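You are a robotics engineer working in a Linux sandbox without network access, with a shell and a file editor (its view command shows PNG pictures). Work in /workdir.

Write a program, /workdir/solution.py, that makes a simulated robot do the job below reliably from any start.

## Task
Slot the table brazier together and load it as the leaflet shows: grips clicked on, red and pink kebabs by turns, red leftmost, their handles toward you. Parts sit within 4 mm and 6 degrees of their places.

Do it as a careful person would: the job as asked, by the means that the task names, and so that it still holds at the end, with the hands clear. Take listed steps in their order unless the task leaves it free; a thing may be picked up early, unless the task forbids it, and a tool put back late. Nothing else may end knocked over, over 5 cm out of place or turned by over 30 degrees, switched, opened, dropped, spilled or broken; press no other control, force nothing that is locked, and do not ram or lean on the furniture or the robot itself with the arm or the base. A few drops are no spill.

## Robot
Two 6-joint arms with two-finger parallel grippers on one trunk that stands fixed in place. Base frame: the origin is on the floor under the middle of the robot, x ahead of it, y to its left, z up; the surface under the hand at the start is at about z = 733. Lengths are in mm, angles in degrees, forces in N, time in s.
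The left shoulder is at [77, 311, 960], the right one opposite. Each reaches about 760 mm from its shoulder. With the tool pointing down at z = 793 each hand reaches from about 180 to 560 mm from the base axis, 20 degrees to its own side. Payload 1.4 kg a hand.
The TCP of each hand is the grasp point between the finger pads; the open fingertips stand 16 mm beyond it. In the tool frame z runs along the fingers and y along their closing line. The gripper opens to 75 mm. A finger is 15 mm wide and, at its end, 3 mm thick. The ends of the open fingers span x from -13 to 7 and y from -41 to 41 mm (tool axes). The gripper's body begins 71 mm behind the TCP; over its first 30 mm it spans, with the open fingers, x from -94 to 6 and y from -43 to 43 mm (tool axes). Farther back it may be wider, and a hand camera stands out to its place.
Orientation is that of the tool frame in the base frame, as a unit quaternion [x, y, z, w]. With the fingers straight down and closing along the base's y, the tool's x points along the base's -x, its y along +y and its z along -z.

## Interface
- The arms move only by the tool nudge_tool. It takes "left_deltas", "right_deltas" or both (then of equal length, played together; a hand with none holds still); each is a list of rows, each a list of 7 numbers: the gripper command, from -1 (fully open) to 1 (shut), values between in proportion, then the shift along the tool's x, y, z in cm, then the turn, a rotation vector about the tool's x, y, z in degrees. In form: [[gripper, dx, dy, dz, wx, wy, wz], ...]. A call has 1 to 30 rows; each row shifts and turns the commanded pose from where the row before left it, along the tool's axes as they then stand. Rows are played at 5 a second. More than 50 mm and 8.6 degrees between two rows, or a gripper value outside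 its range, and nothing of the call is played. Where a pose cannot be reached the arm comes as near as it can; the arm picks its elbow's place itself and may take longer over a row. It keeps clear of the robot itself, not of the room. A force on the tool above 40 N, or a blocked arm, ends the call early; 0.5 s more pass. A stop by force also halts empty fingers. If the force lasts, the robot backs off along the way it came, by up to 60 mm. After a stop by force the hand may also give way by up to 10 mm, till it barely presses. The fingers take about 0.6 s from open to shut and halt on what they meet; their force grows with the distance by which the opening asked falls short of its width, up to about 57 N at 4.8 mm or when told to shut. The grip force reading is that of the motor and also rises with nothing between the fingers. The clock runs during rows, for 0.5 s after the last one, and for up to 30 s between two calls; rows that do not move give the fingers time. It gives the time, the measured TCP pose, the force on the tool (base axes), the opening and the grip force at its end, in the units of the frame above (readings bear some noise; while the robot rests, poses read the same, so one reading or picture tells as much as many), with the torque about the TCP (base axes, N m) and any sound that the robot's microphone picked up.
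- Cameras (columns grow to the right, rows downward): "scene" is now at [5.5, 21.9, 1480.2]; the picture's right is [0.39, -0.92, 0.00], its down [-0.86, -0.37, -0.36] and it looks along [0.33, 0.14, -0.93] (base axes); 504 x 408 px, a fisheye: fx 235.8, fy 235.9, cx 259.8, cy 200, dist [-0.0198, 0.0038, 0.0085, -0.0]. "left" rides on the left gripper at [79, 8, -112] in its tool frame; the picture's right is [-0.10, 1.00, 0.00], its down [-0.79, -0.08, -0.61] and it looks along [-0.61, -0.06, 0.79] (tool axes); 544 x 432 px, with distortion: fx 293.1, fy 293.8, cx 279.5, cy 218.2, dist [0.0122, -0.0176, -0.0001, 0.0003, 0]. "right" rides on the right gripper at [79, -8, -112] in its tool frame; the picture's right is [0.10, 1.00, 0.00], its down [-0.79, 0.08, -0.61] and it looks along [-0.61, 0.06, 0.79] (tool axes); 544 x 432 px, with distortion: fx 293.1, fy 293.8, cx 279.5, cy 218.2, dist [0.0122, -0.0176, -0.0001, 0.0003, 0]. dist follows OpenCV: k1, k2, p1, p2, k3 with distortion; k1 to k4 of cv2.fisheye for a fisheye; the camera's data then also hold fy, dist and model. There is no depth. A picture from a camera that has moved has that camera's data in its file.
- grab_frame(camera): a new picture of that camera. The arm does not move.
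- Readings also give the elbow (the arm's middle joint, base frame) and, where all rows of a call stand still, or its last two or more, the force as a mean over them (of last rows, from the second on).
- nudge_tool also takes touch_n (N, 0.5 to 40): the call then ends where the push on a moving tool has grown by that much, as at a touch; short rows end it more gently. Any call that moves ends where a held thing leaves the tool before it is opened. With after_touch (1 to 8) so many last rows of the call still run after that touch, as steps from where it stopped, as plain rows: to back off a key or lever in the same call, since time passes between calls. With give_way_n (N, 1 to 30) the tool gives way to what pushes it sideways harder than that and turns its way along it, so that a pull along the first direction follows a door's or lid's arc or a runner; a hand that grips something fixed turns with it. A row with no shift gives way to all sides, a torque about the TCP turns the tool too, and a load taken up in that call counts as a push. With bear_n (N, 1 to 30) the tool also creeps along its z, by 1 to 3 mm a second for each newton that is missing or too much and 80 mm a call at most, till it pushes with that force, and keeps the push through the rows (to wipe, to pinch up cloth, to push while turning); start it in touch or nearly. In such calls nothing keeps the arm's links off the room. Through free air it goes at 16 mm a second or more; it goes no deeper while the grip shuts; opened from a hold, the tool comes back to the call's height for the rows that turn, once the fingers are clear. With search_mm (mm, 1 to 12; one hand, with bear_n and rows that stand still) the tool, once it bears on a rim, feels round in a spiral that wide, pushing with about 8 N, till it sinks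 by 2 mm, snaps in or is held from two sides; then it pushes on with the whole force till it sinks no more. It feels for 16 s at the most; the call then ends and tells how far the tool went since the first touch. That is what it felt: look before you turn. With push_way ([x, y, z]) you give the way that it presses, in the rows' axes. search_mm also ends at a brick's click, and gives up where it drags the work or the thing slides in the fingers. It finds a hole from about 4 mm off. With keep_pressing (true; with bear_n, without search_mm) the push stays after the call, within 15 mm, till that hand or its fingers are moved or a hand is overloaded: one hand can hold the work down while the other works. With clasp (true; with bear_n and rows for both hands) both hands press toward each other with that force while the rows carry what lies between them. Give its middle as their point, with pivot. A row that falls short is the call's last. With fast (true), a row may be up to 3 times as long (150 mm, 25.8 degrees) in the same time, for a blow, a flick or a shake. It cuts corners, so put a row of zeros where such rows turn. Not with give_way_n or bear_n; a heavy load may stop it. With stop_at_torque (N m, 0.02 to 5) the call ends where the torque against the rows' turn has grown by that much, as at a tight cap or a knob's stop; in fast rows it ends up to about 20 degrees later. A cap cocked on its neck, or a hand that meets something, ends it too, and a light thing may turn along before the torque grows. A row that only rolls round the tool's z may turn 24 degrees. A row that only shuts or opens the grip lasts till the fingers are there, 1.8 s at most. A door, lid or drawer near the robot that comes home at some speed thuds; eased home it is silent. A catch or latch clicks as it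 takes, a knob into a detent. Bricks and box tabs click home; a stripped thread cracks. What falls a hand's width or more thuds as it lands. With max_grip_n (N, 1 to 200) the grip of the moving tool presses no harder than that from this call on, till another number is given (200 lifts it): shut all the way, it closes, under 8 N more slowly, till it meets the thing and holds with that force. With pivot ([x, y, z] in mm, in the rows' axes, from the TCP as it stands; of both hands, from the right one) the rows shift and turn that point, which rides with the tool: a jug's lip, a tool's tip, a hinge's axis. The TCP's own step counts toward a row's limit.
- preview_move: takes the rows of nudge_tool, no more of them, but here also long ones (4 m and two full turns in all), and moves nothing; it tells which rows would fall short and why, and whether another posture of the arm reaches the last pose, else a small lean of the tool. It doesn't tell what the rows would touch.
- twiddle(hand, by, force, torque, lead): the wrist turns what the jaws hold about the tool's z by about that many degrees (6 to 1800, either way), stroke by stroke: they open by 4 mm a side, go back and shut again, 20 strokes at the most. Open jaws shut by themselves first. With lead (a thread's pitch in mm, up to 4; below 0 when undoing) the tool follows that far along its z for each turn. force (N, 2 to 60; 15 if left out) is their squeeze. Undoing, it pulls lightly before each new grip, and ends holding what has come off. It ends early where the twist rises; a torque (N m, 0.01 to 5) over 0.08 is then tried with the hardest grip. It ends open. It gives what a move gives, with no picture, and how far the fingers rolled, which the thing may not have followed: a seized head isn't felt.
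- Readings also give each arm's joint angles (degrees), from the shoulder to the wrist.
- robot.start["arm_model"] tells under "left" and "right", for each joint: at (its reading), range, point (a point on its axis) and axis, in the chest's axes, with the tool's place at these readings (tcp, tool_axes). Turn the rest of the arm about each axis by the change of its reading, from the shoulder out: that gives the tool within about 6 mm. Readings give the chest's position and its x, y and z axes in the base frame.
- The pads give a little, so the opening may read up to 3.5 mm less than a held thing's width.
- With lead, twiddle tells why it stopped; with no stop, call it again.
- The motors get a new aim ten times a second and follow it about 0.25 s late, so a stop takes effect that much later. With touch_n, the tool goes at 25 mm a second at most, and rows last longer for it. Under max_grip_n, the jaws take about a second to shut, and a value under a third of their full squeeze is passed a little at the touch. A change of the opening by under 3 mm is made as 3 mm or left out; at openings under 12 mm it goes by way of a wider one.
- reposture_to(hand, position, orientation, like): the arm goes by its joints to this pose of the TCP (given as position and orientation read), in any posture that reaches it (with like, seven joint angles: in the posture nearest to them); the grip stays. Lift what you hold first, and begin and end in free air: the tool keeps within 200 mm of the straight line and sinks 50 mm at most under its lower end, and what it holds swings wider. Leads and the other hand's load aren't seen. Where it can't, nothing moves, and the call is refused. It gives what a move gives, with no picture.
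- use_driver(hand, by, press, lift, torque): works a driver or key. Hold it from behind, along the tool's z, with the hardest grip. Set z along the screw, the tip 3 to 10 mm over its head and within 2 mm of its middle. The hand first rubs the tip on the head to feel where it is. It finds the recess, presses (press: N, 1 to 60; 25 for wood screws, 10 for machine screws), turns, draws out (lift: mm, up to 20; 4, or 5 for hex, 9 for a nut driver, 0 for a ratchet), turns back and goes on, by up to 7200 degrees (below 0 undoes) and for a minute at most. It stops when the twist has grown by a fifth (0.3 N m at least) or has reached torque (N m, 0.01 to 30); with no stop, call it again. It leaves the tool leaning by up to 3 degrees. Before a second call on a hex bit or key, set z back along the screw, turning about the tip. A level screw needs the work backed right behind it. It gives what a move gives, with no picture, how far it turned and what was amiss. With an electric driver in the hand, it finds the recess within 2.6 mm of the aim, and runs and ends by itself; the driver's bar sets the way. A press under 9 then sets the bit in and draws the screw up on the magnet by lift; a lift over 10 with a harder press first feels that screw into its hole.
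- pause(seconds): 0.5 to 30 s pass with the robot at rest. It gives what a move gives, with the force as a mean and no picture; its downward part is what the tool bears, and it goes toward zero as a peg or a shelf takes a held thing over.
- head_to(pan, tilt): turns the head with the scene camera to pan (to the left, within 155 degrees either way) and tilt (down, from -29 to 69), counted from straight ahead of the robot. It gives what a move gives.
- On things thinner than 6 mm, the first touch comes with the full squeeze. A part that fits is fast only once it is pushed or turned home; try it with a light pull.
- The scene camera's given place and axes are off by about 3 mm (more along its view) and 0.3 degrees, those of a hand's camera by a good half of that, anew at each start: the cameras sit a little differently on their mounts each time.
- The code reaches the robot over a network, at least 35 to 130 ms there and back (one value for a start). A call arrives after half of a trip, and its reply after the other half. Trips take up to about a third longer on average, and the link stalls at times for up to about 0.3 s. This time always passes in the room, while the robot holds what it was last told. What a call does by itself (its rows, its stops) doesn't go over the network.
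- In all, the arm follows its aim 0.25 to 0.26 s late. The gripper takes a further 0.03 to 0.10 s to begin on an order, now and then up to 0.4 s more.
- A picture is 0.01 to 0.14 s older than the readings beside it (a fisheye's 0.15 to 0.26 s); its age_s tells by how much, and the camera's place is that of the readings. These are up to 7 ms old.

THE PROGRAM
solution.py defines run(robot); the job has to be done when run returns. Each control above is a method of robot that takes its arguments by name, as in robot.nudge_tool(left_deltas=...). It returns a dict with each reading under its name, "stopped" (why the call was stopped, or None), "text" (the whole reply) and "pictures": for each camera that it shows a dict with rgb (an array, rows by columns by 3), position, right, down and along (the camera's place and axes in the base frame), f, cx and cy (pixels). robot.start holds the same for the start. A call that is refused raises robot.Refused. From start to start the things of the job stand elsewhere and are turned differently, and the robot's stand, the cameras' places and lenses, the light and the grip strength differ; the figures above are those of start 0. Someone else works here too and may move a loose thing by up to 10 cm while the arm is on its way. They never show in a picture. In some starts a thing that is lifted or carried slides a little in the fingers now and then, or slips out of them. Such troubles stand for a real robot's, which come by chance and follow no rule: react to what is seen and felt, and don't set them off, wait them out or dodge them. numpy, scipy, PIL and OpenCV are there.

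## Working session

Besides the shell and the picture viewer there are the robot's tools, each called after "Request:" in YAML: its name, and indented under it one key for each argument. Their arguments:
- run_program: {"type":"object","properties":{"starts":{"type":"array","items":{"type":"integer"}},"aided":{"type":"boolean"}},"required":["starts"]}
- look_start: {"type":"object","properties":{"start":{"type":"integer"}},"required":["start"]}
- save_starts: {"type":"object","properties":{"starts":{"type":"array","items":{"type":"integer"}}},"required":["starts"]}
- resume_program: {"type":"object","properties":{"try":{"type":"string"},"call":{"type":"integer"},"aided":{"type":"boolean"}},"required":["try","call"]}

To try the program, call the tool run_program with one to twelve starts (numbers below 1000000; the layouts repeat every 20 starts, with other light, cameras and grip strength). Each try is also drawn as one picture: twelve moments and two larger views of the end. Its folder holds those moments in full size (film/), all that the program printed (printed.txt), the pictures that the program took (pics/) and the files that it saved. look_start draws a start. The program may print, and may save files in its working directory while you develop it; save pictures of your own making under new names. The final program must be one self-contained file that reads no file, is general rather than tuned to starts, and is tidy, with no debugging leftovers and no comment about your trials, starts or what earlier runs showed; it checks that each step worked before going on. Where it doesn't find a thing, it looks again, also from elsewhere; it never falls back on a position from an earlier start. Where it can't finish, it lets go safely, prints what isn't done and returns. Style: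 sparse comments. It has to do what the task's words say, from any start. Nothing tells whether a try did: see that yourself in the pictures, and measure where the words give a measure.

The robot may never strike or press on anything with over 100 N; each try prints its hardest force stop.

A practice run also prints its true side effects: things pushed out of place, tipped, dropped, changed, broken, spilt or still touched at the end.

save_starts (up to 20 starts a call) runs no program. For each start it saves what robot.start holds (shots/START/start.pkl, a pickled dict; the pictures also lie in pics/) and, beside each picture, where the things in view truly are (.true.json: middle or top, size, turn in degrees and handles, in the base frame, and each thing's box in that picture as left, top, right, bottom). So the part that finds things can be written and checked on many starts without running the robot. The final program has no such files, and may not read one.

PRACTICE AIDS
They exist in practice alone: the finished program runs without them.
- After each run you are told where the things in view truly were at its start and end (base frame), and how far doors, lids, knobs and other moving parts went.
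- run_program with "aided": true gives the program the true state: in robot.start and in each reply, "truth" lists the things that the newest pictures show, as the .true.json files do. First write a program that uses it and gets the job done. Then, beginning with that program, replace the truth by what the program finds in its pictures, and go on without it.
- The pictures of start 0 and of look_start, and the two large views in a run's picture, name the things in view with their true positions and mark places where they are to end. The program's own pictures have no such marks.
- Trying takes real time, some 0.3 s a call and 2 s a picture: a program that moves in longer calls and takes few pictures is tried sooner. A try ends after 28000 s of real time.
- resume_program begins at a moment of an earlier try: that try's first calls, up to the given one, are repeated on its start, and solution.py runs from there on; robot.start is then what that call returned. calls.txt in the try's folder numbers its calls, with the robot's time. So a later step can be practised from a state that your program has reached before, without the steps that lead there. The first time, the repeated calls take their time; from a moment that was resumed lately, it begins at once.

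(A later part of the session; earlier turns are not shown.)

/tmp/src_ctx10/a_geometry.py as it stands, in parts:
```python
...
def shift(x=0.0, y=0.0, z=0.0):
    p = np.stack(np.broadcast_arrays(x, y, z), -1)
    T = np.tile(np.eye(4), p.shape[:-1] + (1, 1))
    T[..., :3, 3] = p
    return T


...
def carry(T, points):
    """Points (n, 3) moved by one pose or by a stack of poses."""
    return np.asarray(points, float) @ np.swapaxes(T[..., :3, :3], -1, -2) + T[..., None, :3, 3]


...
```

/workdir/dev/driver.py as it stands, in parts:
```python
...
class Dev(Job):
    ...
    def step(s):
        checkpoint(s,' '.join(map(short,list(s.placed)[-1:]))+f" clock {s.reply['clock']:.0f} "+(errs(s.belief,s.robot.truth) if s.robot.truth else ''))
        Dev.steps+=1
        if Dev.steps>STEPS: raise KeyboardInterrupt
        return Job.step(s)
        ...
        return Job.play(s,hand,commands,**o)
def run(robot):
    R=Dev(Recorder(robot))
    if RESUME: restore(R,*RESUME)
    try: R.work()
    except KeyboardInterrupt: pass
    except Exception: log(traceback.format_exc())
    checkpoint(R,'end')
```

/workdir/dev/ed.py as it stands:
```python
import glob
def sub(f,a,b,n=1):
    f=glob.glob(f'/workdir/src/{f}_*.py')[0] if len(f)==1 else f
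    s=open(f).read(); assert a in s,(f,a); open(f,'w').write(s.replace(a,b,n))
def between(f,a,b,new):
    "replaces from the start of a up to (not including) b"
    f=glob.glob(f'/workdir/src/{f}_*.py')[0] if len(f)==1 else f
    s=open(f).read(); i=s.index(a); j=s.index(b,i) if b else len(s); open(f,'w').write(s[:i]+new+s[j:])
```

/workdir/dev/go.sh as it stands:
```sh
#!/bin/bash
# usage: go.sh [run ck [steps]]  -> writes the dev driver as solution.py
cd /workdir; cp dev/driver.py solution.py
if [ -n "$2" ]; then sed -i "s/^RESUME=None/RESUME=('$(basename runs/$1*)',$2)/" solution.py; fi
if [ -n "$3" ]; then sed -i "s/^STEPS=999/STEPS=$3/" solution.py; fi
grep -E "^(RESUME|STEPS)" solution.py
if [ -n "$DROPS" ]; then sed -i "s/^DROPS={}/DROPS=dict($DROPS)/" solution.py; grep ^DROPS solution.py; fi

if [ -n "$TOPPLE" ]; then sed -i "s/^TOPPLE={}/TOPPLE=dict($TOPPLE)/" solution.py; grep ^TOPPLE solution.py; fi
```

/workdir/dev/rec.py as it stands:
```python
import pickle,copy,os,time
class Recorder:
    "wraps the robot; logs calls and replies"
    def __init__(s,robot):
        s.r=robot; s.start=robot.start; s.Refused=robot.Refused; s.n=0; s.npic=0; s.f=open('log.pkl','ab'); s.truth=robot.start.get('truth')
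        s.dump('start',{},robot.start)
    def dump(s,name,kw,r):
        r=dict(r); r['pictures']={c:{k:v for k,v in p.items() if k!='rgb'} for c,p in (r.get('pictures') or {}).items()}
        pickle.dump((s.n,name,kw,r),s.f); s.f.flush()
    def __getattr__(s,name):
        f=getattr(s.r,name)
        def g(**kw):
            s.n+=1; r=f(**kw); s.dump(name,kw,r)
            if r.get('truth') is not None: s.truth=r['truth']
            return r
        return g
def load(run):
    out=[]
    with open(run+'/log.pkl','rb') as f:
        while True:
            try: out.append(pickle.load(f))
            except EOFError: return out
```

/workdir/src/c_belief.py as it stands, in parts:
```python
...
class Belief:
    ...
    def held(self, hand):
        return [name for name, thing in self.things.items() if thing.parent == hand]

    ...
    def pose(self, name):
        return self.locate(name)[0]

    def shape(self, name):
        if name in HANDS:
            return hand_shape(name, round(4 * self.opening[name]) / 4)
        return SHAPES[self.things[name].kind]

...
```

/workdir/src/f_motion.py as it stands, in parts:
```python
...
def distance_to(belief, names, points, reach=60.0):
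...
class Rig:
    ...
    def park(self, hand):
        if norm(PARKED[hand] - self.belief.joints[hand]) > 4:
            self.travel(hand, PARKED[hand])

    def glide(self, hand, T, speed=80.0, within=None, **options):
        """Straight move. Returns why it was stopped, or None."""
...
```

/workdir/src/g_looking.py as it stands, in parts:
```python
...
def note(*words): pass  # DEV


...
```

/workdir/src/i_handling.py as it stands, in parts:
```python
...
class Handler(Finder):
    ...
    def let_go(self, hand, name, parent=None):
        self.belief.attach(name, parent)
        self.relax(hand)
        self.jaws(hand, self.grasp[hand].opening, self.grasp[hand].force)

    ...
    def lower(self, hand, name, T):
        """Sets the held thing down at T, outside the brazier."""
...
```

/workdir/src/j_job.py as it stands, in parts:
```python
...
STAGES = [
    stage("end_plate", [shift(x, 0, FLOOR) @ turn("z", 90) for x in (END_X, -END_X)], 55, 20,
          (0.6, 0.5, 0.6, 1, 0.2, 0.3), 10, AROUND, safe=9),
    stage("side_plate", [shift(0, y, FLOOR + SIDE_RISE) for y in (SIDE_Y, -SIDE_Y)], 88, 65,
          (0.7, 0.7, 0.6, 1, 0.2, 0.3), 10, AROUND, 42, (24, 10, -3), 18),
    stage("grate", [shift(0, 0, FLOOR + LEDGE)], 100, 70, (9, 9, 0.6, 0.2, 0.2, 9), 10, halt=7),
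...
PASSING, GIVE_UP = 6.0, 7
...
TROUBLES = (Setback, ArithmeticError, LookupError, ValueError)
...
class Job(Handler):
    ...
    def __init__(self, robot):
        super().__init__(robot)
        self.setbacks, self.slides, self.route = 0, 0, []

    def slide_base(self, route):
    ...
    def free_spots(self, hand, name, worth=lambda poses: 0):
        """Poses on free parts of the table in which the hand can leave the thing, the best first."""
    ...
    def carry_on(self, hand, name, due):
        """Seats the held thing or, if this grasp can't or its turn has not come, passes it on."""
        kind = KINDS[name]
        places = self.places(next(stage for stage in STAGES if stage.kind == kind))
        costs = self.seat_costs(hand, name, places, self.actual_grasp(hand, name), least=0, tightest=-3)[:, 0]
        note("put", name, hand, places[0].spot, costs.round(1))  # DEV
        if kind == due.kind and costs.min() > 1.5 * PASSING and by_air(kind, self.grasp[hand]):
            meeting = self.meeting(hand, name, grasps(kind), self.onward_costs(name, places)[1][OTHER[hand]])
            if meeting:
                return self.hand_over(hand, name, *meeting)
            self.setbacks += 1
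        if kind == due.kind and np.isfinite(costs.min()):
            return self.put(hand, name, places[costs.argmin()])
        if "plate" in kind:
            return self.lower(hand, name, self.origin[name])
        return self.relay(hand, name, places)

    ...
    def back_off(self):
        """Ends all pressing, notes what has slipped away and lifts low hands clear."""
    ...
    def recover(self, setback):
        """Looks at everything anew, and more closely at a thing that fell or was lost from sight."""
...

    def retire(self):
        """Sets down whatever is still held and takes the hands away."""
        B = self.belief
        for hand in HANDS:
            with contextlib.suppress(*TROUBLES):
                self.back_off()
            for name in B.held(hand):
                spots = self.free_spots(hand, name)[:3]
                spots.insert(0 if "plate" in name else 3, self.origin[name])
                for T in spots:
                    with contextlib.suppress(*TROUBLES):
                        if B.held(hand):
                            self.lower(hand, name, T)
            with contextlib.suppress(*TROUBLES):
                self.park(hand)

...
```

```bash
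cd /workdir/dev; python3 - <<'EOF'
from ed import *
sub('j','''        self.setbacks, self.slides, self.route = 0, 0, []
''','''        self.setbacks, self.slides, self.route, self.relayed = 0, 0, [], []
''')
sub('j','''        if "plate" in kind:
            return self.lower(hand, name, self.origin[name])
''','''        self.relayed.append(name)
        self.setbacks += self.relayed.count(name) > 3
        if "plate" in kind:
            return self.lower(hand, name, self.origin[name])
''')
between('j','    def retire(self):','def run(robot):','''    def set_down(self, hand, name):
        """Leaves the held thing on a free spot, or else on whatever lies right below it."""
        B, spots = self.belief, self.free_spots(hand, name)[:3]
        spots.insert(0 if "plate" in name else 3, self.origin[name])
        for T in spots:
            with contextlib.suppress(*TROUBLES):
                if B.held(hand):
                    self.lower(hand, name, T)
        if B.held(hand):
            drops = shift(z=-np.arange(0, 400, 2.0))
            points = carry(drops @ B.pose(name), B.shape(name).skin)
            room = np.minimum(distance_to(B, set(B.things) - {name}, points, 5), points[..., 2] - TABLE).min(1)
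            self.glide(hand, drops[np.argmax(room < 1)] @ B.pose(hand), 40, contact=True)
            self.let_go(hand, name)
            self.glide(hand, shift(z=60) @ B.pose(hand))

    def retire(self):
        """Sets down whatever is still held and takes the hands away."""
        for hand in HANDS:
            with contextlib.suppress(*TROUBLES):
                self.back_off()
            for name in self.belief.held(hand):
                with contextlib.suppress(*TROUBLES):
                    self.set_down(hand, name)
            with contextlib.suppress(*TROUBLES):
                self.park(hand)

    def work(self):
        setback, furthest, moves = None, 0, 0
        while self.setbacks <= GIVE_UP and moves < 45:
            try:
                if setback:
                    self.recover(setback)
                setback = None
                if self.step():
                    break
            except TROUBLES as trouble:
                note(__import__("traceback").format_exc())  # DEV
                print(f"setback: {trouble}")
                setback, self.setbacks = trouble, self.setbacks + 1
            moves += 1
            if len(self.placed) > furthest:
                furthest, self.setbacks, moves = len(self.placed), 0, 0
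        self.retire()
        left = [name for name, kind in KINDS.items() if name not in self.placed and any(s.kind == kind for s in STAGES)]
        print("not done: " + ", ".join(left) if left else "the brazier is assembled and loaded")


''')
EOF
cat driver.py; cat hook.py; cat m20.sh; grep -n "def distance_to" -A18 ../src/*.py
```

```text
import sys,os; sys.path[:0]=['/workdir/src','/workdir/dev']
import traceback
from j_job import *
from hook import *
notes(); watch(Watcher)
RESUME=None
STEPS=999
DROPS={}
TOPPLE={}
class Dev(Job):
    steps=0; doom=None; tested=set(); dice=np.random.default_rng(int(os.getcwd().split('start')[-1])+1000*int(os.getcwd().split('/')[-1][:3]))
    def step(s):
        checkpoint(s,' '.join(map(short,list(s.placed)[-1:]))+f" clock {s.reply['clock']:.0f} "+(errs(s.belief,s.robot.truth) if s.robot.truth else ''))
        Dev.steps+=1
        if Dev.steps>STEPS: raise KeyboardInterrupt
        return Job.step(s)
    def seize(s,hand,name,g):
        Dev.doom=None; Job.seize(s,hand,name,g)
        if name not in Dev.tested and Dev.dice.random()<DROPS.get(KINDS[name],0):
            Dev.doom=30. if Dev.dice.random()<0.3 else Dev.dice.uniform(80,380)
        Dev.tested.add(name)
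    def carry_on(s,hand,name,due):
        if KINDS[name] in TOPPLE and s.belief.things[name].parent:
            ang=TOPPLE.pop(KINDS[name]); B=s.belief; sh=B.shape(name); local=inv(B.relative(name,hand)[0])
            x,y,a=Dev.dice.uniform((230,-150,0),(560,520,360),(8000,3)).T
            rest=shift(x,y)@turn('z',a); P=shift(z=8)@grounded(sh,rest@turn('x',ang))
            room=floor_room(B,set(B.things)-{name},carry(grounded(sh,rest@turn('x',90)),sh.skin)).min(1)
            ok=np.argsort(-room*((B.solve(hand,P@local)[1]>5)&(B.solve(hand,shift(z=90)@P@local)[1]>5)))[:200]
            k=next(k for k in ok if clearance(B,hand,P[k]@local)>1)
            s.go(hand,shift(z=60)@P[k]@local); s.glide(hand,P[k]@local); log('    TOPPLE',to_vector(P[k]))
            s.jaws(hand,70); s.glide(hand,shift(z=80)@B.pose(hand)); s.jaws(hand,0,6); raise Setback('toppled')
        return Job.carry_on(s,hand,name,due)
    def play(s,hand,commands,**o):
        B=s.belief
        if Dev.doom is not None and B.held(hand) and commands.any():
            P=forward(hand,commands); way=np.r_[0,np.cumsum(gap(P[:-1],P[1:])[0])]
            if way[-1]>Dev.doom:
                k=int(np.searchsorted(way,Dev.doom)); Dev.doom=None
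                Job.play(s,hand,commands[:k+1],**o); s.command[hand]=commands[k]; s.aim[hand]=B.joints[hand]
                log('    DROP',B.held(hand),centre(B,B.held(hand)[0]))
                s.jaws(hand,min(75,B.opening[hand]+30)); s.jaws(hand,0,6)
                return 'the held thing left the tool'
            Dev.doom-=way[-1]
        return Job.play(s,hand,commands,**o)
def run(robot):
    R=Dev(Recorder(robot))
    if RESUME: restore(R,*RESUME)
    try: R.work()
    except KeyboardInterrupt: pass
    except Exception: log(traceback.format_exc())
    checkpoint(R,'end')
import sys,os,time,pickle; sys.path[:0]=['/workdir/src','/workdir/dev']
import d_vision, g_looking
from draw import *
from rec import Recorder
np.set_printoptions(precision=1,suppress=True,linewidth=170)
LOG=None; T0=time.time()
def log(*a):
    global LOG
    if LOG is None: LOG=open('dev.log','a')
    print(*a,file=LOG,flush=True)
def truth_things(B,truth,sig=1.5,seed=0):
    cnt={}; rng=np.random.default_rng(seed)
    for t in truth:
        k,T=true_pose(t); sg=[sig,sig,.3,.1,.1,1]
        if 'plate' in k: sg=[sig,sig,.5,1,.3,1]
        if k in('grate','briquette','grip'): T[2,3]+=TABLE-carry(T,SHAPES[k].corners)[:,2].min()
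        if t['tilt']>45: sg=[sig,.5,sig,.5,1,.5] if k=='grip' else [2,2,2,2,2,2]
        if 'kebab' in k:
            sg=[2,sig,.5,3,1,1]; T[2,3]=751.7
        cnt[k]=cnt.get(k,0)+1; n=k if k in('base','grate') else f'{k}{cnt[k]}'; B.put(n,k,T,sg)
        if k=='end_plate' and t['tilt'] in(98,99) and t['centre'][2]<=745: snap(B,n)
    sp=min(B.named('side_plate'),key=lambda n:B.pose(n)[0,3])
    B.put('rack','rack',shift(*B.pose(sp)[:2,3],TABLE)@turn('z',-90),[1]*6)
    kb=B.named('red_kebab','pink_kebab')
    B.put('tray','tray',shift(*np.mean([carry(B.pose(n),[[-35,0,0]])[0] for n in kb],0)[:2],TABLE)@turn('z',heading(B.pose(kb[0]))),[2,2,.3,.1,.1,1])
    B.fence=np.array([B.pose('tray')[1,3]-380,B.pose('rack')[1,3]+450])
def watch(cls):
    "logs each observation and keeps picture + belief"
    pic,obs=cls.picture,cls.observe
    def picture(s,c):
        s._view=pic(s,c); s._before=pickle.dumps(slim(s.belief)); return s._view
    def observe(s,c,focus=(),*a,**k):
        r=obs(s,c,focus,*a,**k); n=s.robot.n
        txt=' '.join(f"{short(n_)}{'*' if n_ in focus else ''}:{f.seen:.0f}/{f.quality*100:.0f}/{f.step:.1f}" for n_,f in r.items())
        log(f'  [{n}] {c[0].upper()} {txt}')
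        v=s._view; os.makedirs('obs',exist_ok=True)
        pickle.dump((c,dict(rgb=v.rgb.astype('u1'),f=v.focal[0],fy=v.focal[1],cx=v.centre[0],cy=v.centre[1],dist=v.dist,model='fish' if v.fisheye else ''),s._before,slim(s.belief),txt),open(f'obs/{n}.pk','wb'))
        return r
    cls.picture,cls.observe=picture,observe
def slim(B):
    import copy; B=copy.copy(B); return B
def short(n): return {'end_':'E','side':'S','grat':'G','briq':'Q','grip':'g','red_':'r','pink':'p','base':'B','tray':'T'}.get(n[:4],n)+(n[-1] if n[-1].isdigit() else '')
def checkpoint(R,tag=''):
    d={k:v for k,v in R.__dict__.items() if k not in('robot','_view','_before','reply','view','shots')}
    pickle.dump(d,open(f'ck{R.robot.n}.pk','wb')); log(f'CHECKPOINT {R.robot.n} {tag} t={time.time()-T0:.0f}')
def restore(R,run,n):
    R.__dict__.update(pickle.load(open(f'/workdir/runs/{run}/ck{n}.pk','rb'))); R.robot.n=n; up(R.belief); R.take(R.robot.start)
    for p in R.placed.values(): p.__dict__.setdefault('on','base')
def state(R,h):
    r=R.reply; return f"lag{R.lag(h)} F{np.array(r[h+'_wrist_force'])} w{r[h+'_grip_width']} gf{r[h+'_gripper_force']} {r['stopped'] or ''}"
def snap(B,name):
    T=B.pose(name); p=T[:3,3]
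    W=shift(p[0],p[1],0)@turn('z',heading(T))@turn('x',99.0); W[2,3]+=TABLE-carry(W,B.shape(name).corners)[:,2].min()
    B.put(name,'end_plate',W,[.2]*6); B.loosen(name,[1.5,1.5,0,0,0,1],shift(*carry(W,[(0,0,62)])[0]))
def upgrade(R):
    B=R.belief
    up(B)
def up(B):
    if not hasattr(B,'pressing'): B.pressing=dict.fromkeys(HANDS,0.0)
    if not hasattr(B,'quirky'):
        B.quirky=dict.fromkeys(HANDS,np.zeros(6))
        for h in HANDS: B.renew((h,'quirk'),[.01]*6)
    return B
def tr(R,key):
    return [(t['centre'],t['yaw'],t['tilt']) for t in R.robot.truth if key in t['name']]

def err(B,n,tr):
    k=B.things[n].kind; T=B.pose(n); c=carry(T,[SHAPES[k].middle])[0]
    ts=[true_pose(t)[1] for t in tr if KIND.get(t['name'])==k]
    if not ts: return ''
    W=min(ts,key=lambda W:norm(carry(W,[SHAPES[k].middle])[0]-c))
    return f"{norm(carry(W,[SHAPES[k].middle])[0]-c):.0f}/{abs(wrap(heading(T)-heading(W),180)):.0f}"+(f"/{np.arccos(np.clip(T[:3,2]@W[:3,2],-1,1))/DEG:.0f}" if k in('grip','end_plate') else '')
def errs(B,tr): return ' '.join(f'{short(n)}:{err(B,n,tr)}' for n in B.things if err(B,n,tr))
def notes():
    for m in ('g_looking','i_handling','j_job'): __import__(m).note=lambda *a:log('   ',*a)
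(OMP_NUM_THREADS=1 timeout 550 python3 t9.py 0 1 2 3 4 5 6 7 8 9 > /tmp/a.txt 2>&1 &  OMP_NUM_THREADS=1 timeout 550 python3 t9.py 10 11 12 13 14 15 16 17 18 19 > /tmp/b.txt 2>&1; wait); cat /tmp/a.txt /tmp/b.txt | cut -c1-200
../src/f_motion.py:35:def distance_to(belief, names, points, reach=60.0):
../src/f_motion.py-36-    flat = points.reshape(-1, 3).astype(np.float32)
../src/f_motion.py-37-    low, high, out = flat.min(0), flat.max(0), np.full(len(flat), reach, np.float32)
../src/f_motion.py-38-    for name in names:
../src/f_motion.py-39-        T, s = belief.pose(name), belief.shape(name)
../src/f_motion.py-40-        middle = carry(T, [s.middle])[0]
../src/f_motion.py-41-        if norm(middle - np.clip(middle, low, high)) < s.radius + reach:
../src/f_motion.py-42-            T = inv(T).astype(np.float32)
../src/f_motion.py-43-            out = np.minimum(out, inside(s, flat @ T[:3, :3].T + T[:3, 3], reach))
../src/f_motion.py-44-    return out.reshape(points.shape[:-1])
../src/f_motion.py-45-
../src/f_motion.py-46-
../src/f_motion.py-47-def body_room(points):
../src/f_motion.py-48-    """Distance of points from the robot's trunk, deck and shoulders, less the margin that the arms keep."""
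../src/f_motion.py-49-    x, y, z = np.moveaxis(points, -1, 0)
../src/f_motion.py-50-    deck = np.max([x - DECK[0] - 12, np.abs(y) - DECK[1] - 12, z - DECK[2] + 8], 0)
../src/f_motion.py-51-    return np.min([np.hypot(x + 10, y) - 90, deck, np.maximum(np.hypot(x - 75, np.abs(y) - 300) - 54, z - 1000)], 0)
../src/f_motion.py-52-
../src/f_motion.py-53-
```

```bash
cd /workdir; cat src/f_motion.py
```

```text
from e_search import *  # DEV


# ---------------------------------------------------------------- motion

class Setback(Exception):
    """A step did not work out; the job looks again and retries."""


class Lost(Setback):
    """A thing is not where it was believed to be."""

    def __init__(self, name):
        super().__init__(f"lost sight of {name}")
        self.name = name


PARKED = dict(left=np.array([56.0, -25, 28, 80, 0, 0]), right=np.array([-42.0, -25, 28, 80, 0, 0]))
JOINT_FRICTION = np.array([0.03, 0.24, 0.08, 0.22, 0.24, 0.26])
JOINT_GIVE = np.array([0.17, 0.17, 0.17, 4.0, 4.0, 4.0])


def inside(shape, points, reach=60.0):
    """Distance of points from a shape, both in its frame; exact only below `reach`."""
    flat = points.reshape(-1, 3).astype(np.float32)
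    out = np.full(len(flat), reach, np.float32)
    near = np.flatnonzero(((flat > shape.corners.min(0) - reach) & (flat < shape.corners.max(0) + reach)).all(1))
    if len(near):
        planes, ends, flat = shape.planes.astype(np.float32), np.cumsum(shape.counts), flat[near].T
        heights = [(planes[a:b, :3] @ flat + planes[a:b, 3:]).max(0) for a, b in zip(ends - shape.counts, ends)]
        out[near] = np.minimum(np.min(heights, 0), reach)
    return out.reshape(points.shape[:-1])


def distance_to(belief, names, points, reach=60.0):
    flat = points.reshape(-1, 3).astype(np.float32)
    low, high, out = flat.min(0), flat.max(0), np.full(len(flat), reach, np.float32)
    for name in names:
        T, s = belief.pose(name), belief.shape(name)
        middle = carry(T, [s.middle])[0]
        if norm(middle - np.clip(middle, low, high)) < s.radius + reach:
            T = inv(T).astype(np.float32)
            out = np.minimum(out, inside(s, flat @ T[:3, :3].T + T[:3, 3], reach))
    return out.reshape(points.shape[:-1])


def body_room(points):
    """Distance of points from the robot's trunk, deck and shoulders, less the margin that the arms keep."""
    x, y, z = np.moveaxis(points, -1, 0)
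    deck = np.max([x - DECK[0] - 12, np.abs(y) - DECK[1] - 12, z - DECK[2] + 8], 0)
    return np.min([np.hypot(x + 10, y) - 90, deck, np.maximum(np.hypot(x - 75, np.abs(y) - 300) - 54, z - 1000)], 0)


def clearance(belief, hand, tools, opening=None, ignore=(), loads=None, reach=40.0, sink=0.0):
    """Least distance of the hand, its arm and what it holds from everything else, for each tool pose."""
    if loads is None:
        loads = {name: belief.relative(name, hand)[0] for name in belief.held(hand)}
    shape = hand_shape(hand, round(belief.opening[hand] if opening is None else opening))
    skin = np.vstack([shape.skin] + [carry(T, belief.shape(name).skin) for name, T in loads.items()])
    points = carry(tools, skin)
    names = [n for n in list(belief.things) + [OTHER[hand]] if n not in ignore and n not in loads]
    sparse, own, (right, left) = points[..., ::5, :], arm_spheres(hand, tools), belief.fence
    as_read = carry(forward(hand, belief.solve(hand, tools)[0]), np.vstack([shape.corners, skin[::7]]))
    gaps = [distance_to(belief, names, points, reach), points[..., 2] - belief.floor + sink * (skin[:, 2] > -20),
            body_room(as_read), body_room(own[..., 6:, :]) - ARM_RADII[6:] + 10,
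            sparse[..., 1] - right, left - sparse[..., 1], own[..., 1] - ARM_RADII - right,
            distance_to(belief, names, own, reach + 55) - ARM_RADII, own[..., 2] - ARM_RADII - TABLE,
            norm(sparse[..., None, :] - own[..., None, :2, :]).min(-1) - 35]
    if reach < 20:
        theirs = np.vstack([carry(belief.pose(name), belief.shape(name).skin) for name in names])
        theirs = theirs[norm(theirs[:, None] - tools[..., :3, 3].reshape(-1, 3)[::7]).min(1) < 200]
        gaps += [inside(shape, carry(inv(tools), theirs), reach)] * (len(theirs) > 0)
    if OTHER[hand] not in ignore:
        other = arm_spheres(OTHER[hand], belief.pose(OTHER[hand]))
        gaps += [(norm(sparse[..., None, :] - other) - ARM_RADII).min(-1),
                 (norm(own[..., None, :] - other) - ARM_RADII - ARM_RADII[:, None]).min(-1)]
    return np.min([g.min(-1) for g in gaps], 0)


def effort(hand, a, b):
    """Roughly the seconds that a move between two sets of joint angles takes."""
    A, B = forward(hand, a), forward(hand, b)
    return np.maximum(norm(A[..., :3, 3] - B[..., :3, 3]) / 200, norm(a - b) / 45)


def plan_path(belief, hand, goal, margin=22.0):
    """Motor angles from here to the goal by a lazy roadmap search, or None."""
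    start = belief.joints[hand]
    ends = belief.true_tool(hand, np.array([start, goal]))
    room = clearance(belief, hand, ends)

    def free(joints):
        tools = belief.true_tool(hand, joints)
        away = norm(tools[:, None, :3, 3] - ends[:, :3, 3])
        needed = np.minimum(margin, (room - 2.5 + 0.12 * away).min(1))
        return clearance(belief, hand, tools, reach=margin + 5) >= needed

    def joined(a, b):
        path = np.linspace(a, b, int(effort(hand, a, b) * 12) + 3)[1:-1]
        return free(path[::3]).all() and free(path).all()

    if joined(start, goal):
        return [goal]
    rng = np.random.default_rng(1)
    for count in (60, 250):
        share = np.r_[np.zeros(4), np.ones(4), np.clip(rng.uniform(-0.2, 1.2, count), 0, 1)]
        offsets = np.c_[rng.normal(-20, 50, count), rng.normal(0, 50, count), rng.uniform(0, 220, count)]
        offsets = np.vstack([np.outer([30, 60, 100, 150] * 2, UP), offsets])
        tilts = np.vstack([np.zeros((8, 6)), np.c_[np.zeros((count, 3)), rng.normal(0, count / 15 + 8, (count, 3))]])
        tools = shift(*offsets.T) @ belief.true_tool(hand, start + share[:, None] * (goal - start)) @ from_vector(tilts)
        nodes, spare = belief.solve(hand, tools)
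        nodes = nodes[spare > 2]
        nodes = np.vstack([start, goal, nodes[free(nodes)] if len(nodes) else nodes])
        cost = effort(hand, nodes[:, None], nodes[None]) + 0.3
        cost[0, 1] = cost[1, 0] = np.inf
        checked = set()
        while len(checked) < 150:
            length, before = dijkstra(np.where(np.isfinite(cost), cost, 0), indices=1, return_predecessors=True)
            if not np.isfinite(length[0]):
                break
            route = [0]
            while route[-1] != 1:
                route.append(before[route[-1]])
            for i, j in zip(route, route[1:]):
                if (i, j) not in checked:
                    checked.add((i, j))
                    if not joined(nodes[i], nodes[j]):
                        cost[i, j] = cost[j, i] = np.inf
                        break
            else:
                return list(nodes[route[1:]])
    return None


class Rig:
    """The robot's arms and cameras, tied to the belief."""

    def __init__(self, robot):
        self.robot, self.belief, self.heard = robot, Belief(), ""
        self.tool, self.lens, self.aim, self.command, self.drag, self.trim, self.asked = ({} for _ in range(7))
        self.take(robot.start)
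        for camera, picture in robot.start["pictures"].items():
            self.mount(camera, picture)
        for hand in HANDS:
            self.aim[hand] = self.command[hand] = self.belief.joints[hand]
            self.drag[hand], self.trim[hand], self.asked[hand] = np.zeros(6), np.zeros(6), 75.0

    def take(self, reply):
        self.reply = reply
        self.heard += str(reply.get("heard") or "")
        for hand in HANDS:
            T = shift(*reply[hand + "_position"])
            T[:3, :3] = Rotation.from_quat(reply[hand + "_orientation"]).as_matrix()
            self.tool[hand] = T
            self.belief.read(hand, T, reply[hand + "_grip_width"])
        return reply

    def mount(self, camera, picture):
        C = frame(picture["right"], picture["down"], picture["along"], picture["position"])
        C[:3, :3] = Rotation.from_matrix(C[:3, :3]).as_matrix()
        if camera in HANDS:
            C = inv(self.tool[camera]) @ C
            if norm(C[:3, 3] - CAMERA_PLACE[camera]) < 4:
                C[:3, 3] = CAMERA_PLACE[camera]
        self.belief.mounts[camera], self.lens[camera] = C, View(camera, picture)

    def picture(self, camera):
        picture = self.robot.grab_frame(camera=camera)["pictures"][camera]
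        if camera not in HANDS:
            self.mount(camera, picture)
        return View(camera, picture)

    def play(self, hand, commands, **options):
        """Sends the steps between commanded motor angles as rows. Returns why the move was stopped, or None."""
        far, angle = gap(forward(hand, commands[:-1]), forward(hand, commands[1:]))
        counts = np.maximum(far / 47, angle / 8).astype(int) + 1
        pieces = [np.linspace(a, b, n, False) for a, b, n in zip(commands, commands[1:], counts)]
        poses = forward(hand, np.vstack(pieces + [commands[-1]]))
        steps = to_vector(inv(poses[:-1]) @ poses[1:]) * (0.1, 0.1, 0.1, 1, 1, 1)
        rows = np.c_[np.full(len(steps), 1 - self.asked[hand] / 37.5), steps].tolist()
        for k in range(0, len(rows), 30):
            try:
                reply = self.take(self.robot.nudge_tool(**{hand + "_deltas": rows[k:k + 30]}, **options))
                stopped = reply["stopped"] or "out of reach" * ("out of reach" in reply["text"])
            except self.robot.Refused:
                stopped = "refused"
            if stopped:
                self.take_over(hand)
                return stopped
        return None

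    def take_over(self, hand):
        """Goes on from where the robot itself has left the hand."""
        self.aim[hand] = self.belief.joints[hand]
        self.command[hand] = self.aim[hand] + self.lead(hand, self.aim[hand]) + self.drag[hand]

    def lead(self, hand, joints):
        """What the command needs beyond the motor angles to bear the load."""
        return self.trim[hand] - JOINT_GIVE * self.belief.torques(hand, joints, links=False)

    def follow(self, hand, path, speed=220.0, contact=False, **options):
        """Moves through motor angles, leading each joint by its friction. In contact the lag is kept."""
        knots = [self.aim[hand]] + list(path)
        dense = np.vstack([np.linspace(a, b, 30)[k > 0:] for k, (a, b) in enumerate(zip(knots, knots[1:]))])
        tools = forward(hand, dense)
        far, angle = gap(tools[:-1], tools[1:])
        rows = np.r_[0, np.cumsum(np.maximum(far / (speed / 5), angle / min(7.0, speed / 15)) + 1e-6)]
        steps = np.ones(int(rows[-1]) + 1)
        if len(steps) > 2:
            steps = np.r_[0.5, steps, 0.4]
        marks = np.r_[0, np.cumsum(steps), steps.sum()] * rows[-1] / steps.sum()
        joints = np.column_stack([np.interp(marks, rows, column) for column in dense.T])
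        drags = [self.drag[hand]]
        for step in np.diff(joints, axis=0):
            drags.append(np.clip(drags[-1] + 4 * step, -JOINT_FRICTION, JOINT_FRICTION))
        commands = joints + drags + self.lead(hand, joints)
        commands[0] = self.command[hand]
        commands[1:] = np.clip(commands[1:], *LIMITS)
        self.aim[hand], self.drag[hand], self.command[hand] = joints[-1], drags[-1], commands[-1]
        stopped = self.play(hand, commands, **options)
        if not contact and not stopped:
            miss = 0.75 * (self.aim[hand] - self.belief.joints[hand])
            self.aim[hand] = self.aim[hand] - miss
            if self.belief.held(hand):
                self.trim[hand] = self.trim[hand] + miss
            else:
                self.command[hand] = self.command[hand] - miss
        return stopped

    def relax(self, hand):
        """Ends all pushing and bearing, so that the hand stays put when it lets go."""
        self.aim[hand], self.trim[hand], self.drag[hand] = self.belief.joints[hand], np.zeros(6), np.zeros(6)
        self.play(hand, np.linspace(self.command[hand], self.aim[hand], 4))
        self.command[hand] = self.aim[hand]

    def lag(self, hand):
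        """How far the tool stands from where it was sent."""
        return self.tool[hand][:3, 3] - forward(hand, self.aim[hand])[:3, 3]

    def settle(self, hand, T, within=1.2, tries=3):
        """Takes out what the soft joints leave between the tool and T."""
        for _ in range(tries):
            A = self.belief.pose(hand)
            if max(norm((A - T)[:3, 3] * (1, 1, 0.5)), 2 * gap(A, T)[1]) < within:
                break
            if self.follow(hand, [self.belief.solve(hand, T)[0]], 60):
                raise Setback("the hand met something")

    def travel(self, hand, goal, margin=22.0):
        """Free move around everything, to motor angles."""
        if norm(goal - self.belief.joints[hand]) < 0.3:
            return
        path = plan_path(self.belief, hand, goal, margin)
        if path is None:
            raise Setback("no way there")
        if self.follow(hand, path, 150 if self.belief.held(hand) else 220):
            raise Setback("the move was stopped")
        if gap(self.tool[hand], forward(hand, goal))[0] > 20:
            raise Setback("the arm fell short")

    def go(self, hand, T, margin=22.0):
        goal, spare = self.belief.solve(hand, T)
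        if spare < 0:
            raise Setback("out of reach")
        self.travel(hand, goal, margin)

    def park(self, hand):
        if norm(PARKED[hand] - self.belief.joints[hand]) > 4:
            self.travel(hand, PARKED[hand])

    def glide(self, hand, T, speed=80.0, within=None, **options):
        """Straight move. Returns why it was stopped, or None."""
        A = self.belief.true_tool(hand, self.aim[hand])
        step = to_vector(inv(A) @ T)
        shares = np.linspace(0, 1, int(norm(step[:3]) / 15 + norm(step[3:]) / 6) + 2)[1:]
        path, spare = self.belief.solve(hand, A @ from_vector(shares[:, None] * step))
        if spare.min() < -1.5:
            raise Setback("out of reach")
        stopped = self.follow(hand, path, speed, **options)
        if within and not stopped:
            self.settle(hand, T, within)
        return stopped

    def jaws(self, hand, opening, force=200):
        self.asked[hand] = float(np.clip(opening, 0, 75))
        self.play(hand, np.zeros((2, 6)), max_grip_n=force)
        return self.belief.opening[hand]
```

```bash
cd /workdir/dev; (OMP_NUM_THREADS=1 timeout 250 python3 t9.py 5 7 > /tmp/a.txt 2>&1 &  OMP_NUM_THREADS=1 timeout 250 python3 t9.py 9 16 > /tmp/b.txt 2>&1; wait); cat /tmp/a.txt /tmp/b.txt | cut -c1-200; cd ..; cp -r src bak/src_ctx16a; bash dev/go.sh
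```

```text
5 [475.2  13.2] -1 R_L0 LR1 L0 L1 L0 L0 R1 RL0 RL1 R0 R1 R2 R0 R1 R2  calls 332 pics 109 18s
7 [469.2 121.4] 12 L_L_L0 L1 L0 L1 L0 L0 L_L1 L_RL0 R_LR1 L0 R1 R2 R0 R1 R2  calls 365 pics 119 35s
9 [483.6  47.4] 2 R_L_R_L0 LR1 L0 L1 L0 L0 R1 RL0 RL_R1 R0 R1 R2 R0 R1 R2  calls 369 pics 119 28s
16 [491.4  64.7] 11 R_L_LRL0 LR1 L0 L1 L0 L0 L1 L0 R1 R0 R1 R2 R0 R1 R2  calls 345 pics 113 25s
RESUME=None
STEPS=999
```

Request:
run_program:
  starts: [65,67,76,77]
  aided: true

```text
start 65: the program ran to its end; ended at 609 s after 376 calls; force stops 1, the hardest at 42 N; side effects: none; picture: runs/053_start65/film.png
truly, at the start (base frame, mm): brazier base middle [483.0, -2.0, 747.0], turned -91.0 degrees; brazier end plate middle [550.0, 330.0, 801.0], turned -90.0 degrees; notched side plate middle [440.0, 330.0, 776.0], turned -90.0 degrees; brazier end plate middle [671.0, 305.0, 745.0], turned -112.0 degrees; notched side plate middle [495.0, 330.0, 776.0], turned -90.0 degrees; coal grate middle [337.0, 457.0, 749.0], turned 88.0 degrees; charcoal briquette middle [307.0, 209.0, 749.0], turned -43.0 degrees; charcoal briquette middle [294.0, -56.0, 749.0], turned -149.0 degrees; lamb cube kebab middle [477.0, -258.0, 751.0], turned -81.0 degrees; minced kebab middle [492.0, -351.0, 751.0], turned -81.0 degrees; lamb cube kebab middle [484.0, -305.0, 751.0], turned -81.0 degrees; minced kebab middle [514.0, -490.0, 751.0], turned -81.0 degrees; lamb cube kebab middle [507.0, -444.0, 751.0], turned -81.0 degrees; minced kebab middle [499.0, -398.0, 751.0], turned -81.0 degrees; wooden carrying grip middle [276.0, -195.0, 739.0], turned -100.0 degrees; wooden carrying grip middle [298.0, -383.0, 739.0], turned -98.0 degrees
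truly, at the end (base frame, mm): brazier base middle [448.0, -54.0, 747.0], turned -67.0 degrees; brazier end plate middle [400.0, 57.0, 804.0], turned -157.0 degrees; notched side plate middle [388.0, -80.0, 809.0], turned 113.0 degrees; brazier end plate middle [495.0, -167.0, 803.0], turned 23.0 degrees; notched side plate middle [508.0, -29.0, 809.0], turned 113.0 degrees; coal grate middle [449.0, -55.0, 791.0], turned 112.0 degrees; charcoal briquette middle [421.0, 8.0, 794.0], turned -66.0 degrees; charcoal briquette middle [254.0, -7.0, 749.0], turned 120.0 degrees; lamb cube kebab middle [477.0, -258.0, 751.0], turned -81.0 degrees; minced kebab middle [492.0, -351.0, 751.0], turned -81.0 degrees; lamb cube kebab middle [484.0, -305.0, 751.0], turned -81.0 degrees; minced kebab middle [514.0, -490.0, 751.0], turned -81.0 degrees; lamb cube kebab middle [507.0, -444.0, 751.0], turned -81.0 degrees; minced kebab middle [499.0, -398.0, 751.0], turned -81.0 degrees; wooden carrying grip middle [276.0, -195.0, 739.0], turned -100.0 degrees; wooden carrying grip middle [298.0, -383.0, 739.0], turned -98.0 degrees
briquette2 does not sit right
setback: the hand met something
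setback: the hand met something
setback: the arm fell short
setback: the arm fell short
setback: the arm fell short
setback: the arm fell short
setback: the arm fell short
setback: the arm fell short
not done: red_kebab1, red_kebab2, red_kebab3, pink_kebab1, pink_kebab2, pink_kebab3, briquette1, briquette2, grip1, grip2

start 67: the program ran to its end; ended at 1175 s after 687 calls; force stops 0; side effects: none; picture: runs/053_start67/film.png
truly, at the start (base frame, mm): brazier base middle [487.0, 194.0, 747.0], turned -178.0 degrees; brazier end plate middle [500.0, 480.0, 801.0], turned -90.0 degrees; notched side plate middle [390.0, 480.0, 776.0], turned -90.0 degrees; brazier end plate middle [555.0, 480.0, 801.0], turned -90.0 degrees; notched side plate middle [445.0, 480.0, 776.0], turned -90.0 degrees; coal grate middle [267.0, 498.0, 749.0], turned -84.0 degrees; charcoal briquette middle [242.0, 286.0, 749.0], turned 60.0 degrees; charcoal briquette middle [286.0, 174.0, 749.0], turned -96.0 degrees; lamb cube kebab middle [429.0, -104.0, 751.0], turned -73.0 degrees; minced kebab middle [456.0, -194.0, 751.0], turned -73.0 degrees; lamb cube kebab middle [443.0, -149.0, 751.0], turned -73.0 degrees; minced kebab middle [496.0, -329.0, 751.0], turned -73.0 degrees; lamb cube kebab middle [483.0, -284.0, 751.0], turned -73.0 degrees; minced kebab middle [469.0, -239.0, 751.0], turned -73.0 degrees; wooden carrying grip middle [275.0, 77.0, 739.0], turned 93.0 degrees; wooden carrying grip middle [235.0, -214.0, 739.0], turned 100.0 degrees
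truly, at the end (base frame, mm): brazier base middle [463.0, 127.0, 747.0], turned 102.0 degrees; brazier end plate middle [437.0, 246.0, 803.0], turned -168.0 degrees; notched side plate middle [399.0, 113.0, 808.0], turned 102.0 degrees; brazier end plate middle [488.0, 7.0, 803.0], turned -168.0 degrees; notched side plate middle [526.0, 140.0, 808.0], turned 102.0 degrees; coal grate middle [461.0, 128.0, 791.0], turned -78.0 degrees; charcoal briquette middle [478.0, 60.0, 795.0], turned -78.0 degrees; charcoal briquette middle [448.0, 194.0, 795.0], turned -78.0 degrees; lamb cube kebab middle [408.0, 213.0, 839.0], turned -78.0 degrees; minced kebab middle [449.0, 26.0, 839.0], turned -78.0 degrees; lamb cube kebab middle [440.0, 64.0, 839.0], turned -78.0 degrees; minced kebab middle [416.0, 175.0, 839.0], turned -78.0 degrees; lamb cube kebab middle [424.0, 138.0, 839.0], turned -78.0 degrees; minced kebab middle [433.0, 101.0, 839.0], turned -78.0 degrees; wooden carrying grip middle [437.0, 246.0, 863.0], turned -168.0 degrees; wooden carrying grip middle [488.0, 8.0, 863.0], turned -168.0 degrees
setback: the move was stopped
briquette2 has slipped out of the fingers
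setback: the hand met something
setback: grip2 did not come along
grip2 has slipped out of the fingers
setback: the move was stopped
pink_kebab3 has slipped out of the fingers
the brazier is assembled and loaded

start 76: the program ran to its end; ended at 556 s after 316 calls; force stops 0; side effects: none; picture: runs/053_start76/film.png
truly, at the start (base frame, mm): brazier base middle [531.0, 50.0, 747.0], turned -94.0 degrees; brazier end plate middle [663.0, 389.0, 749.0], turned 91.0 degrees; notched side plate middle [440.0, 380.0, 776.0], turned -90.0 degrees; brazier end plate middle [620.0, 495.0, 759.0], turned -89.0 degrees; notched side plate middle [495.0, 380.0, 776.0], turned -90.0 degrees; coal grate middle [322.0, 345.0, 749.0], turned -86.0 degrees; charcoal briquette middle [305.0, 74.0, 749.0], turned 28.0 degrees; charcoal briquette middle [359.0, -66.0, 749.0], turned -111.0 degrees; lamb cube kebab middle [493.0, -205.0, 751.0], turned -78.0 degrees; minced kebab middle [512.0, -297.0, 751.0], turned -78.0 degrees; lamb cube kebab middle [503.0, -251.0, 751.0], turned -78.0 degrees; minced kebab middle [540.0, -435.0, 751.0], turned -78.0 degrees; lamb cube kebab middle [531.0, -389.0, 751.0], turned -78.0 degrees; minced kebab middle [521.0, -343.0, 751.0], turned -78.0 degrees; wooden carrying grip middle [280.0, -121.0, 746.0], turned -99.0 degrees; wooden carrying grip middle [291.0, -287.0, 746.0], turned -64.0 degrees
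truly, at the end (base frame, mm): brazier base middle [496.0, 60.0, 747.0], turned -80.0 degrees; brazier end plate middle [518.0, -59.0, 804.0], turned 10.0 degrees; notched side plate middle [432.0, 49.0, 809.0], turned 100.0 degrees; brazier end plate middle [475.0, 180.0, 803.0], turned -170.0 degrees; notched side plate middle [561.0, 72.0, 809.0], turned 100.0 degrees; coal grate middle [493.0, 61.0, 791.0], turned -79.0 degrees; charcoal briquette middle [481.0, 124.0, 795.0], turned -79.0 degrees; charcoal briquette middle [481.0, 127.0, 826.0], turned -80.0 degrees; lamb cube kebab middle [493.0, -205.0, 751.0], turned -78.0 degrees; minced kebab middle [512.0, -297.0, 751.0], turned -78.0 degrees; lamb cube kebab middle [503.0, -251.0, 751.0], turned -78.0 degrees; minced kebab middle [540.0, -435.0, 751.0], turned -78.0 degrees; lamb cube kebab middle [531.0, -389.0, 751.0], turned -78.0 degrees; minced kebab middle [521.0, -343.0, 751.0], turned -78.0 degrees; wooden carrying grip middle [280.0, -121.0, 746.0], turned -99.0 degrees; wooden carrying grip middle [291.0, -287.0, 746.0], turned -64.0 degrees
briquette1 does not sit right
briquette2 does not sit right
setback: lost sight of briquette1
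setback: no way to take a briquette to its place
setback: no way to take a briquette to its place
setback: no way to take a briquette to its place
setback: no way to take a briquette to its place
setback: no way to take a briquette to its place
setback: no way to take a briquette to its place
setback: no way to take a briquette to its place
not done: red_kebab1, red_kebab2, red_kebab3, pink_kebab1, pink_kebab2, pink_kebab3, briquette1, briquette2, grip1, grip2

start 77: the program ran to its end; ended at 1005 s after 551 calls; force stops 0; side effects: none; picture: runs/053_start77/film.png
truly, at the start (base frame, mm): brazier base middle [491.0, 90.0, 747.0], turned -86.0 degrees; brazier end plate middle [586.0, 416.0, 768.0], turned 89.0 degrees; notched side plate middle [390.0, 430.0, 776.0], turned -90.0 degrees; brazier end plate middle [666.0, 442.0, 744.0], turned -91.0 degrees; notched side plate middle [445.0, 430.0, 776.0], turned -90.0 degrees; coal grate middle [283.0, 458.0, 749.0], turned 71.0 degrees; charcoal briquette middle [303.0, 169.0, 749.0], turned 125.0 degrees; charcoal briquette middle [253.0, 55.0, 749.0], turned 5.0 degrees; lamb cube kebab middle [447.0, -130.0, 751.0], turned -90.0 degrees; minced kebab middle [447.0, -224.0, 751.0], turned -90.0 degrees; lamb cube kebab middle [447.0, -177.0, 751.0], turned -90.0 degrees; minced kebab middle [448.0, -365.0, 751.0], turned -90.0 degrees; lamb cube kebab middle [448.0, -318.0, 751.0], turned -90.0 degrees; minced kebab middle [448.0, -271.0, 751.0], turned -90.0 degrees; wooden carrying grip middle [240.0, -21.0, 739.0], turned 140.0 degrees; wooden carrying grip middle [241.0, -164.0, 739.0], turned 149.0 degrees
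truly, at the end (base frame, mm): brazier base middle [491.0, 90.0, 747.0], turned -86.0 degrees; brazier end plate middle [482.0, 212.0, 803.0], turned -176.0 degrees; notched side plate middle [425.0, 84.0, 808.0], turned 94.0 degrees; brazier end plate middle [499.0, -32.0, 803.0], turned -176.0 degrees; notched side plate middle [555.0, 95.0, 808.0], turned 94.0 degrees; coal grate middle [492.0, 91.0, 791.0], turned 95.0 degrees; charcoal briquette middle [487.0, 159.0, 795.0], turned 94.0 degrees; charcoal briquette middle [496.0, 24.0, 795.0], turned -86.0 degrees; lamb cube kebab middle [447.0, 182.0, 839.0], turned -86.0 degrees; minced kebab middle [465.0, -7.0, 839.0], turned -86.0 degrees; lamb cube kebab middle [454.0, 106.0, 839.0], turned -86.0 degrees; minced kebab middle [453.0, 144.0, 839.0], turned -86.0 degrees; lamb cube kebab middle [461.0, 31.0, 839.0], turned -86.0 degrees; minced kebab middle [457.0, 68.0, 839.0], turned -86.0 degrees; wooden carrying grip middle [499.0, -32.0, 863.0], turned -176.0 degrees; wooden carrying grip middle [482.0, 211.0, 863.0], turned -176.0 degrees
the brazier is assembled and loaded
```

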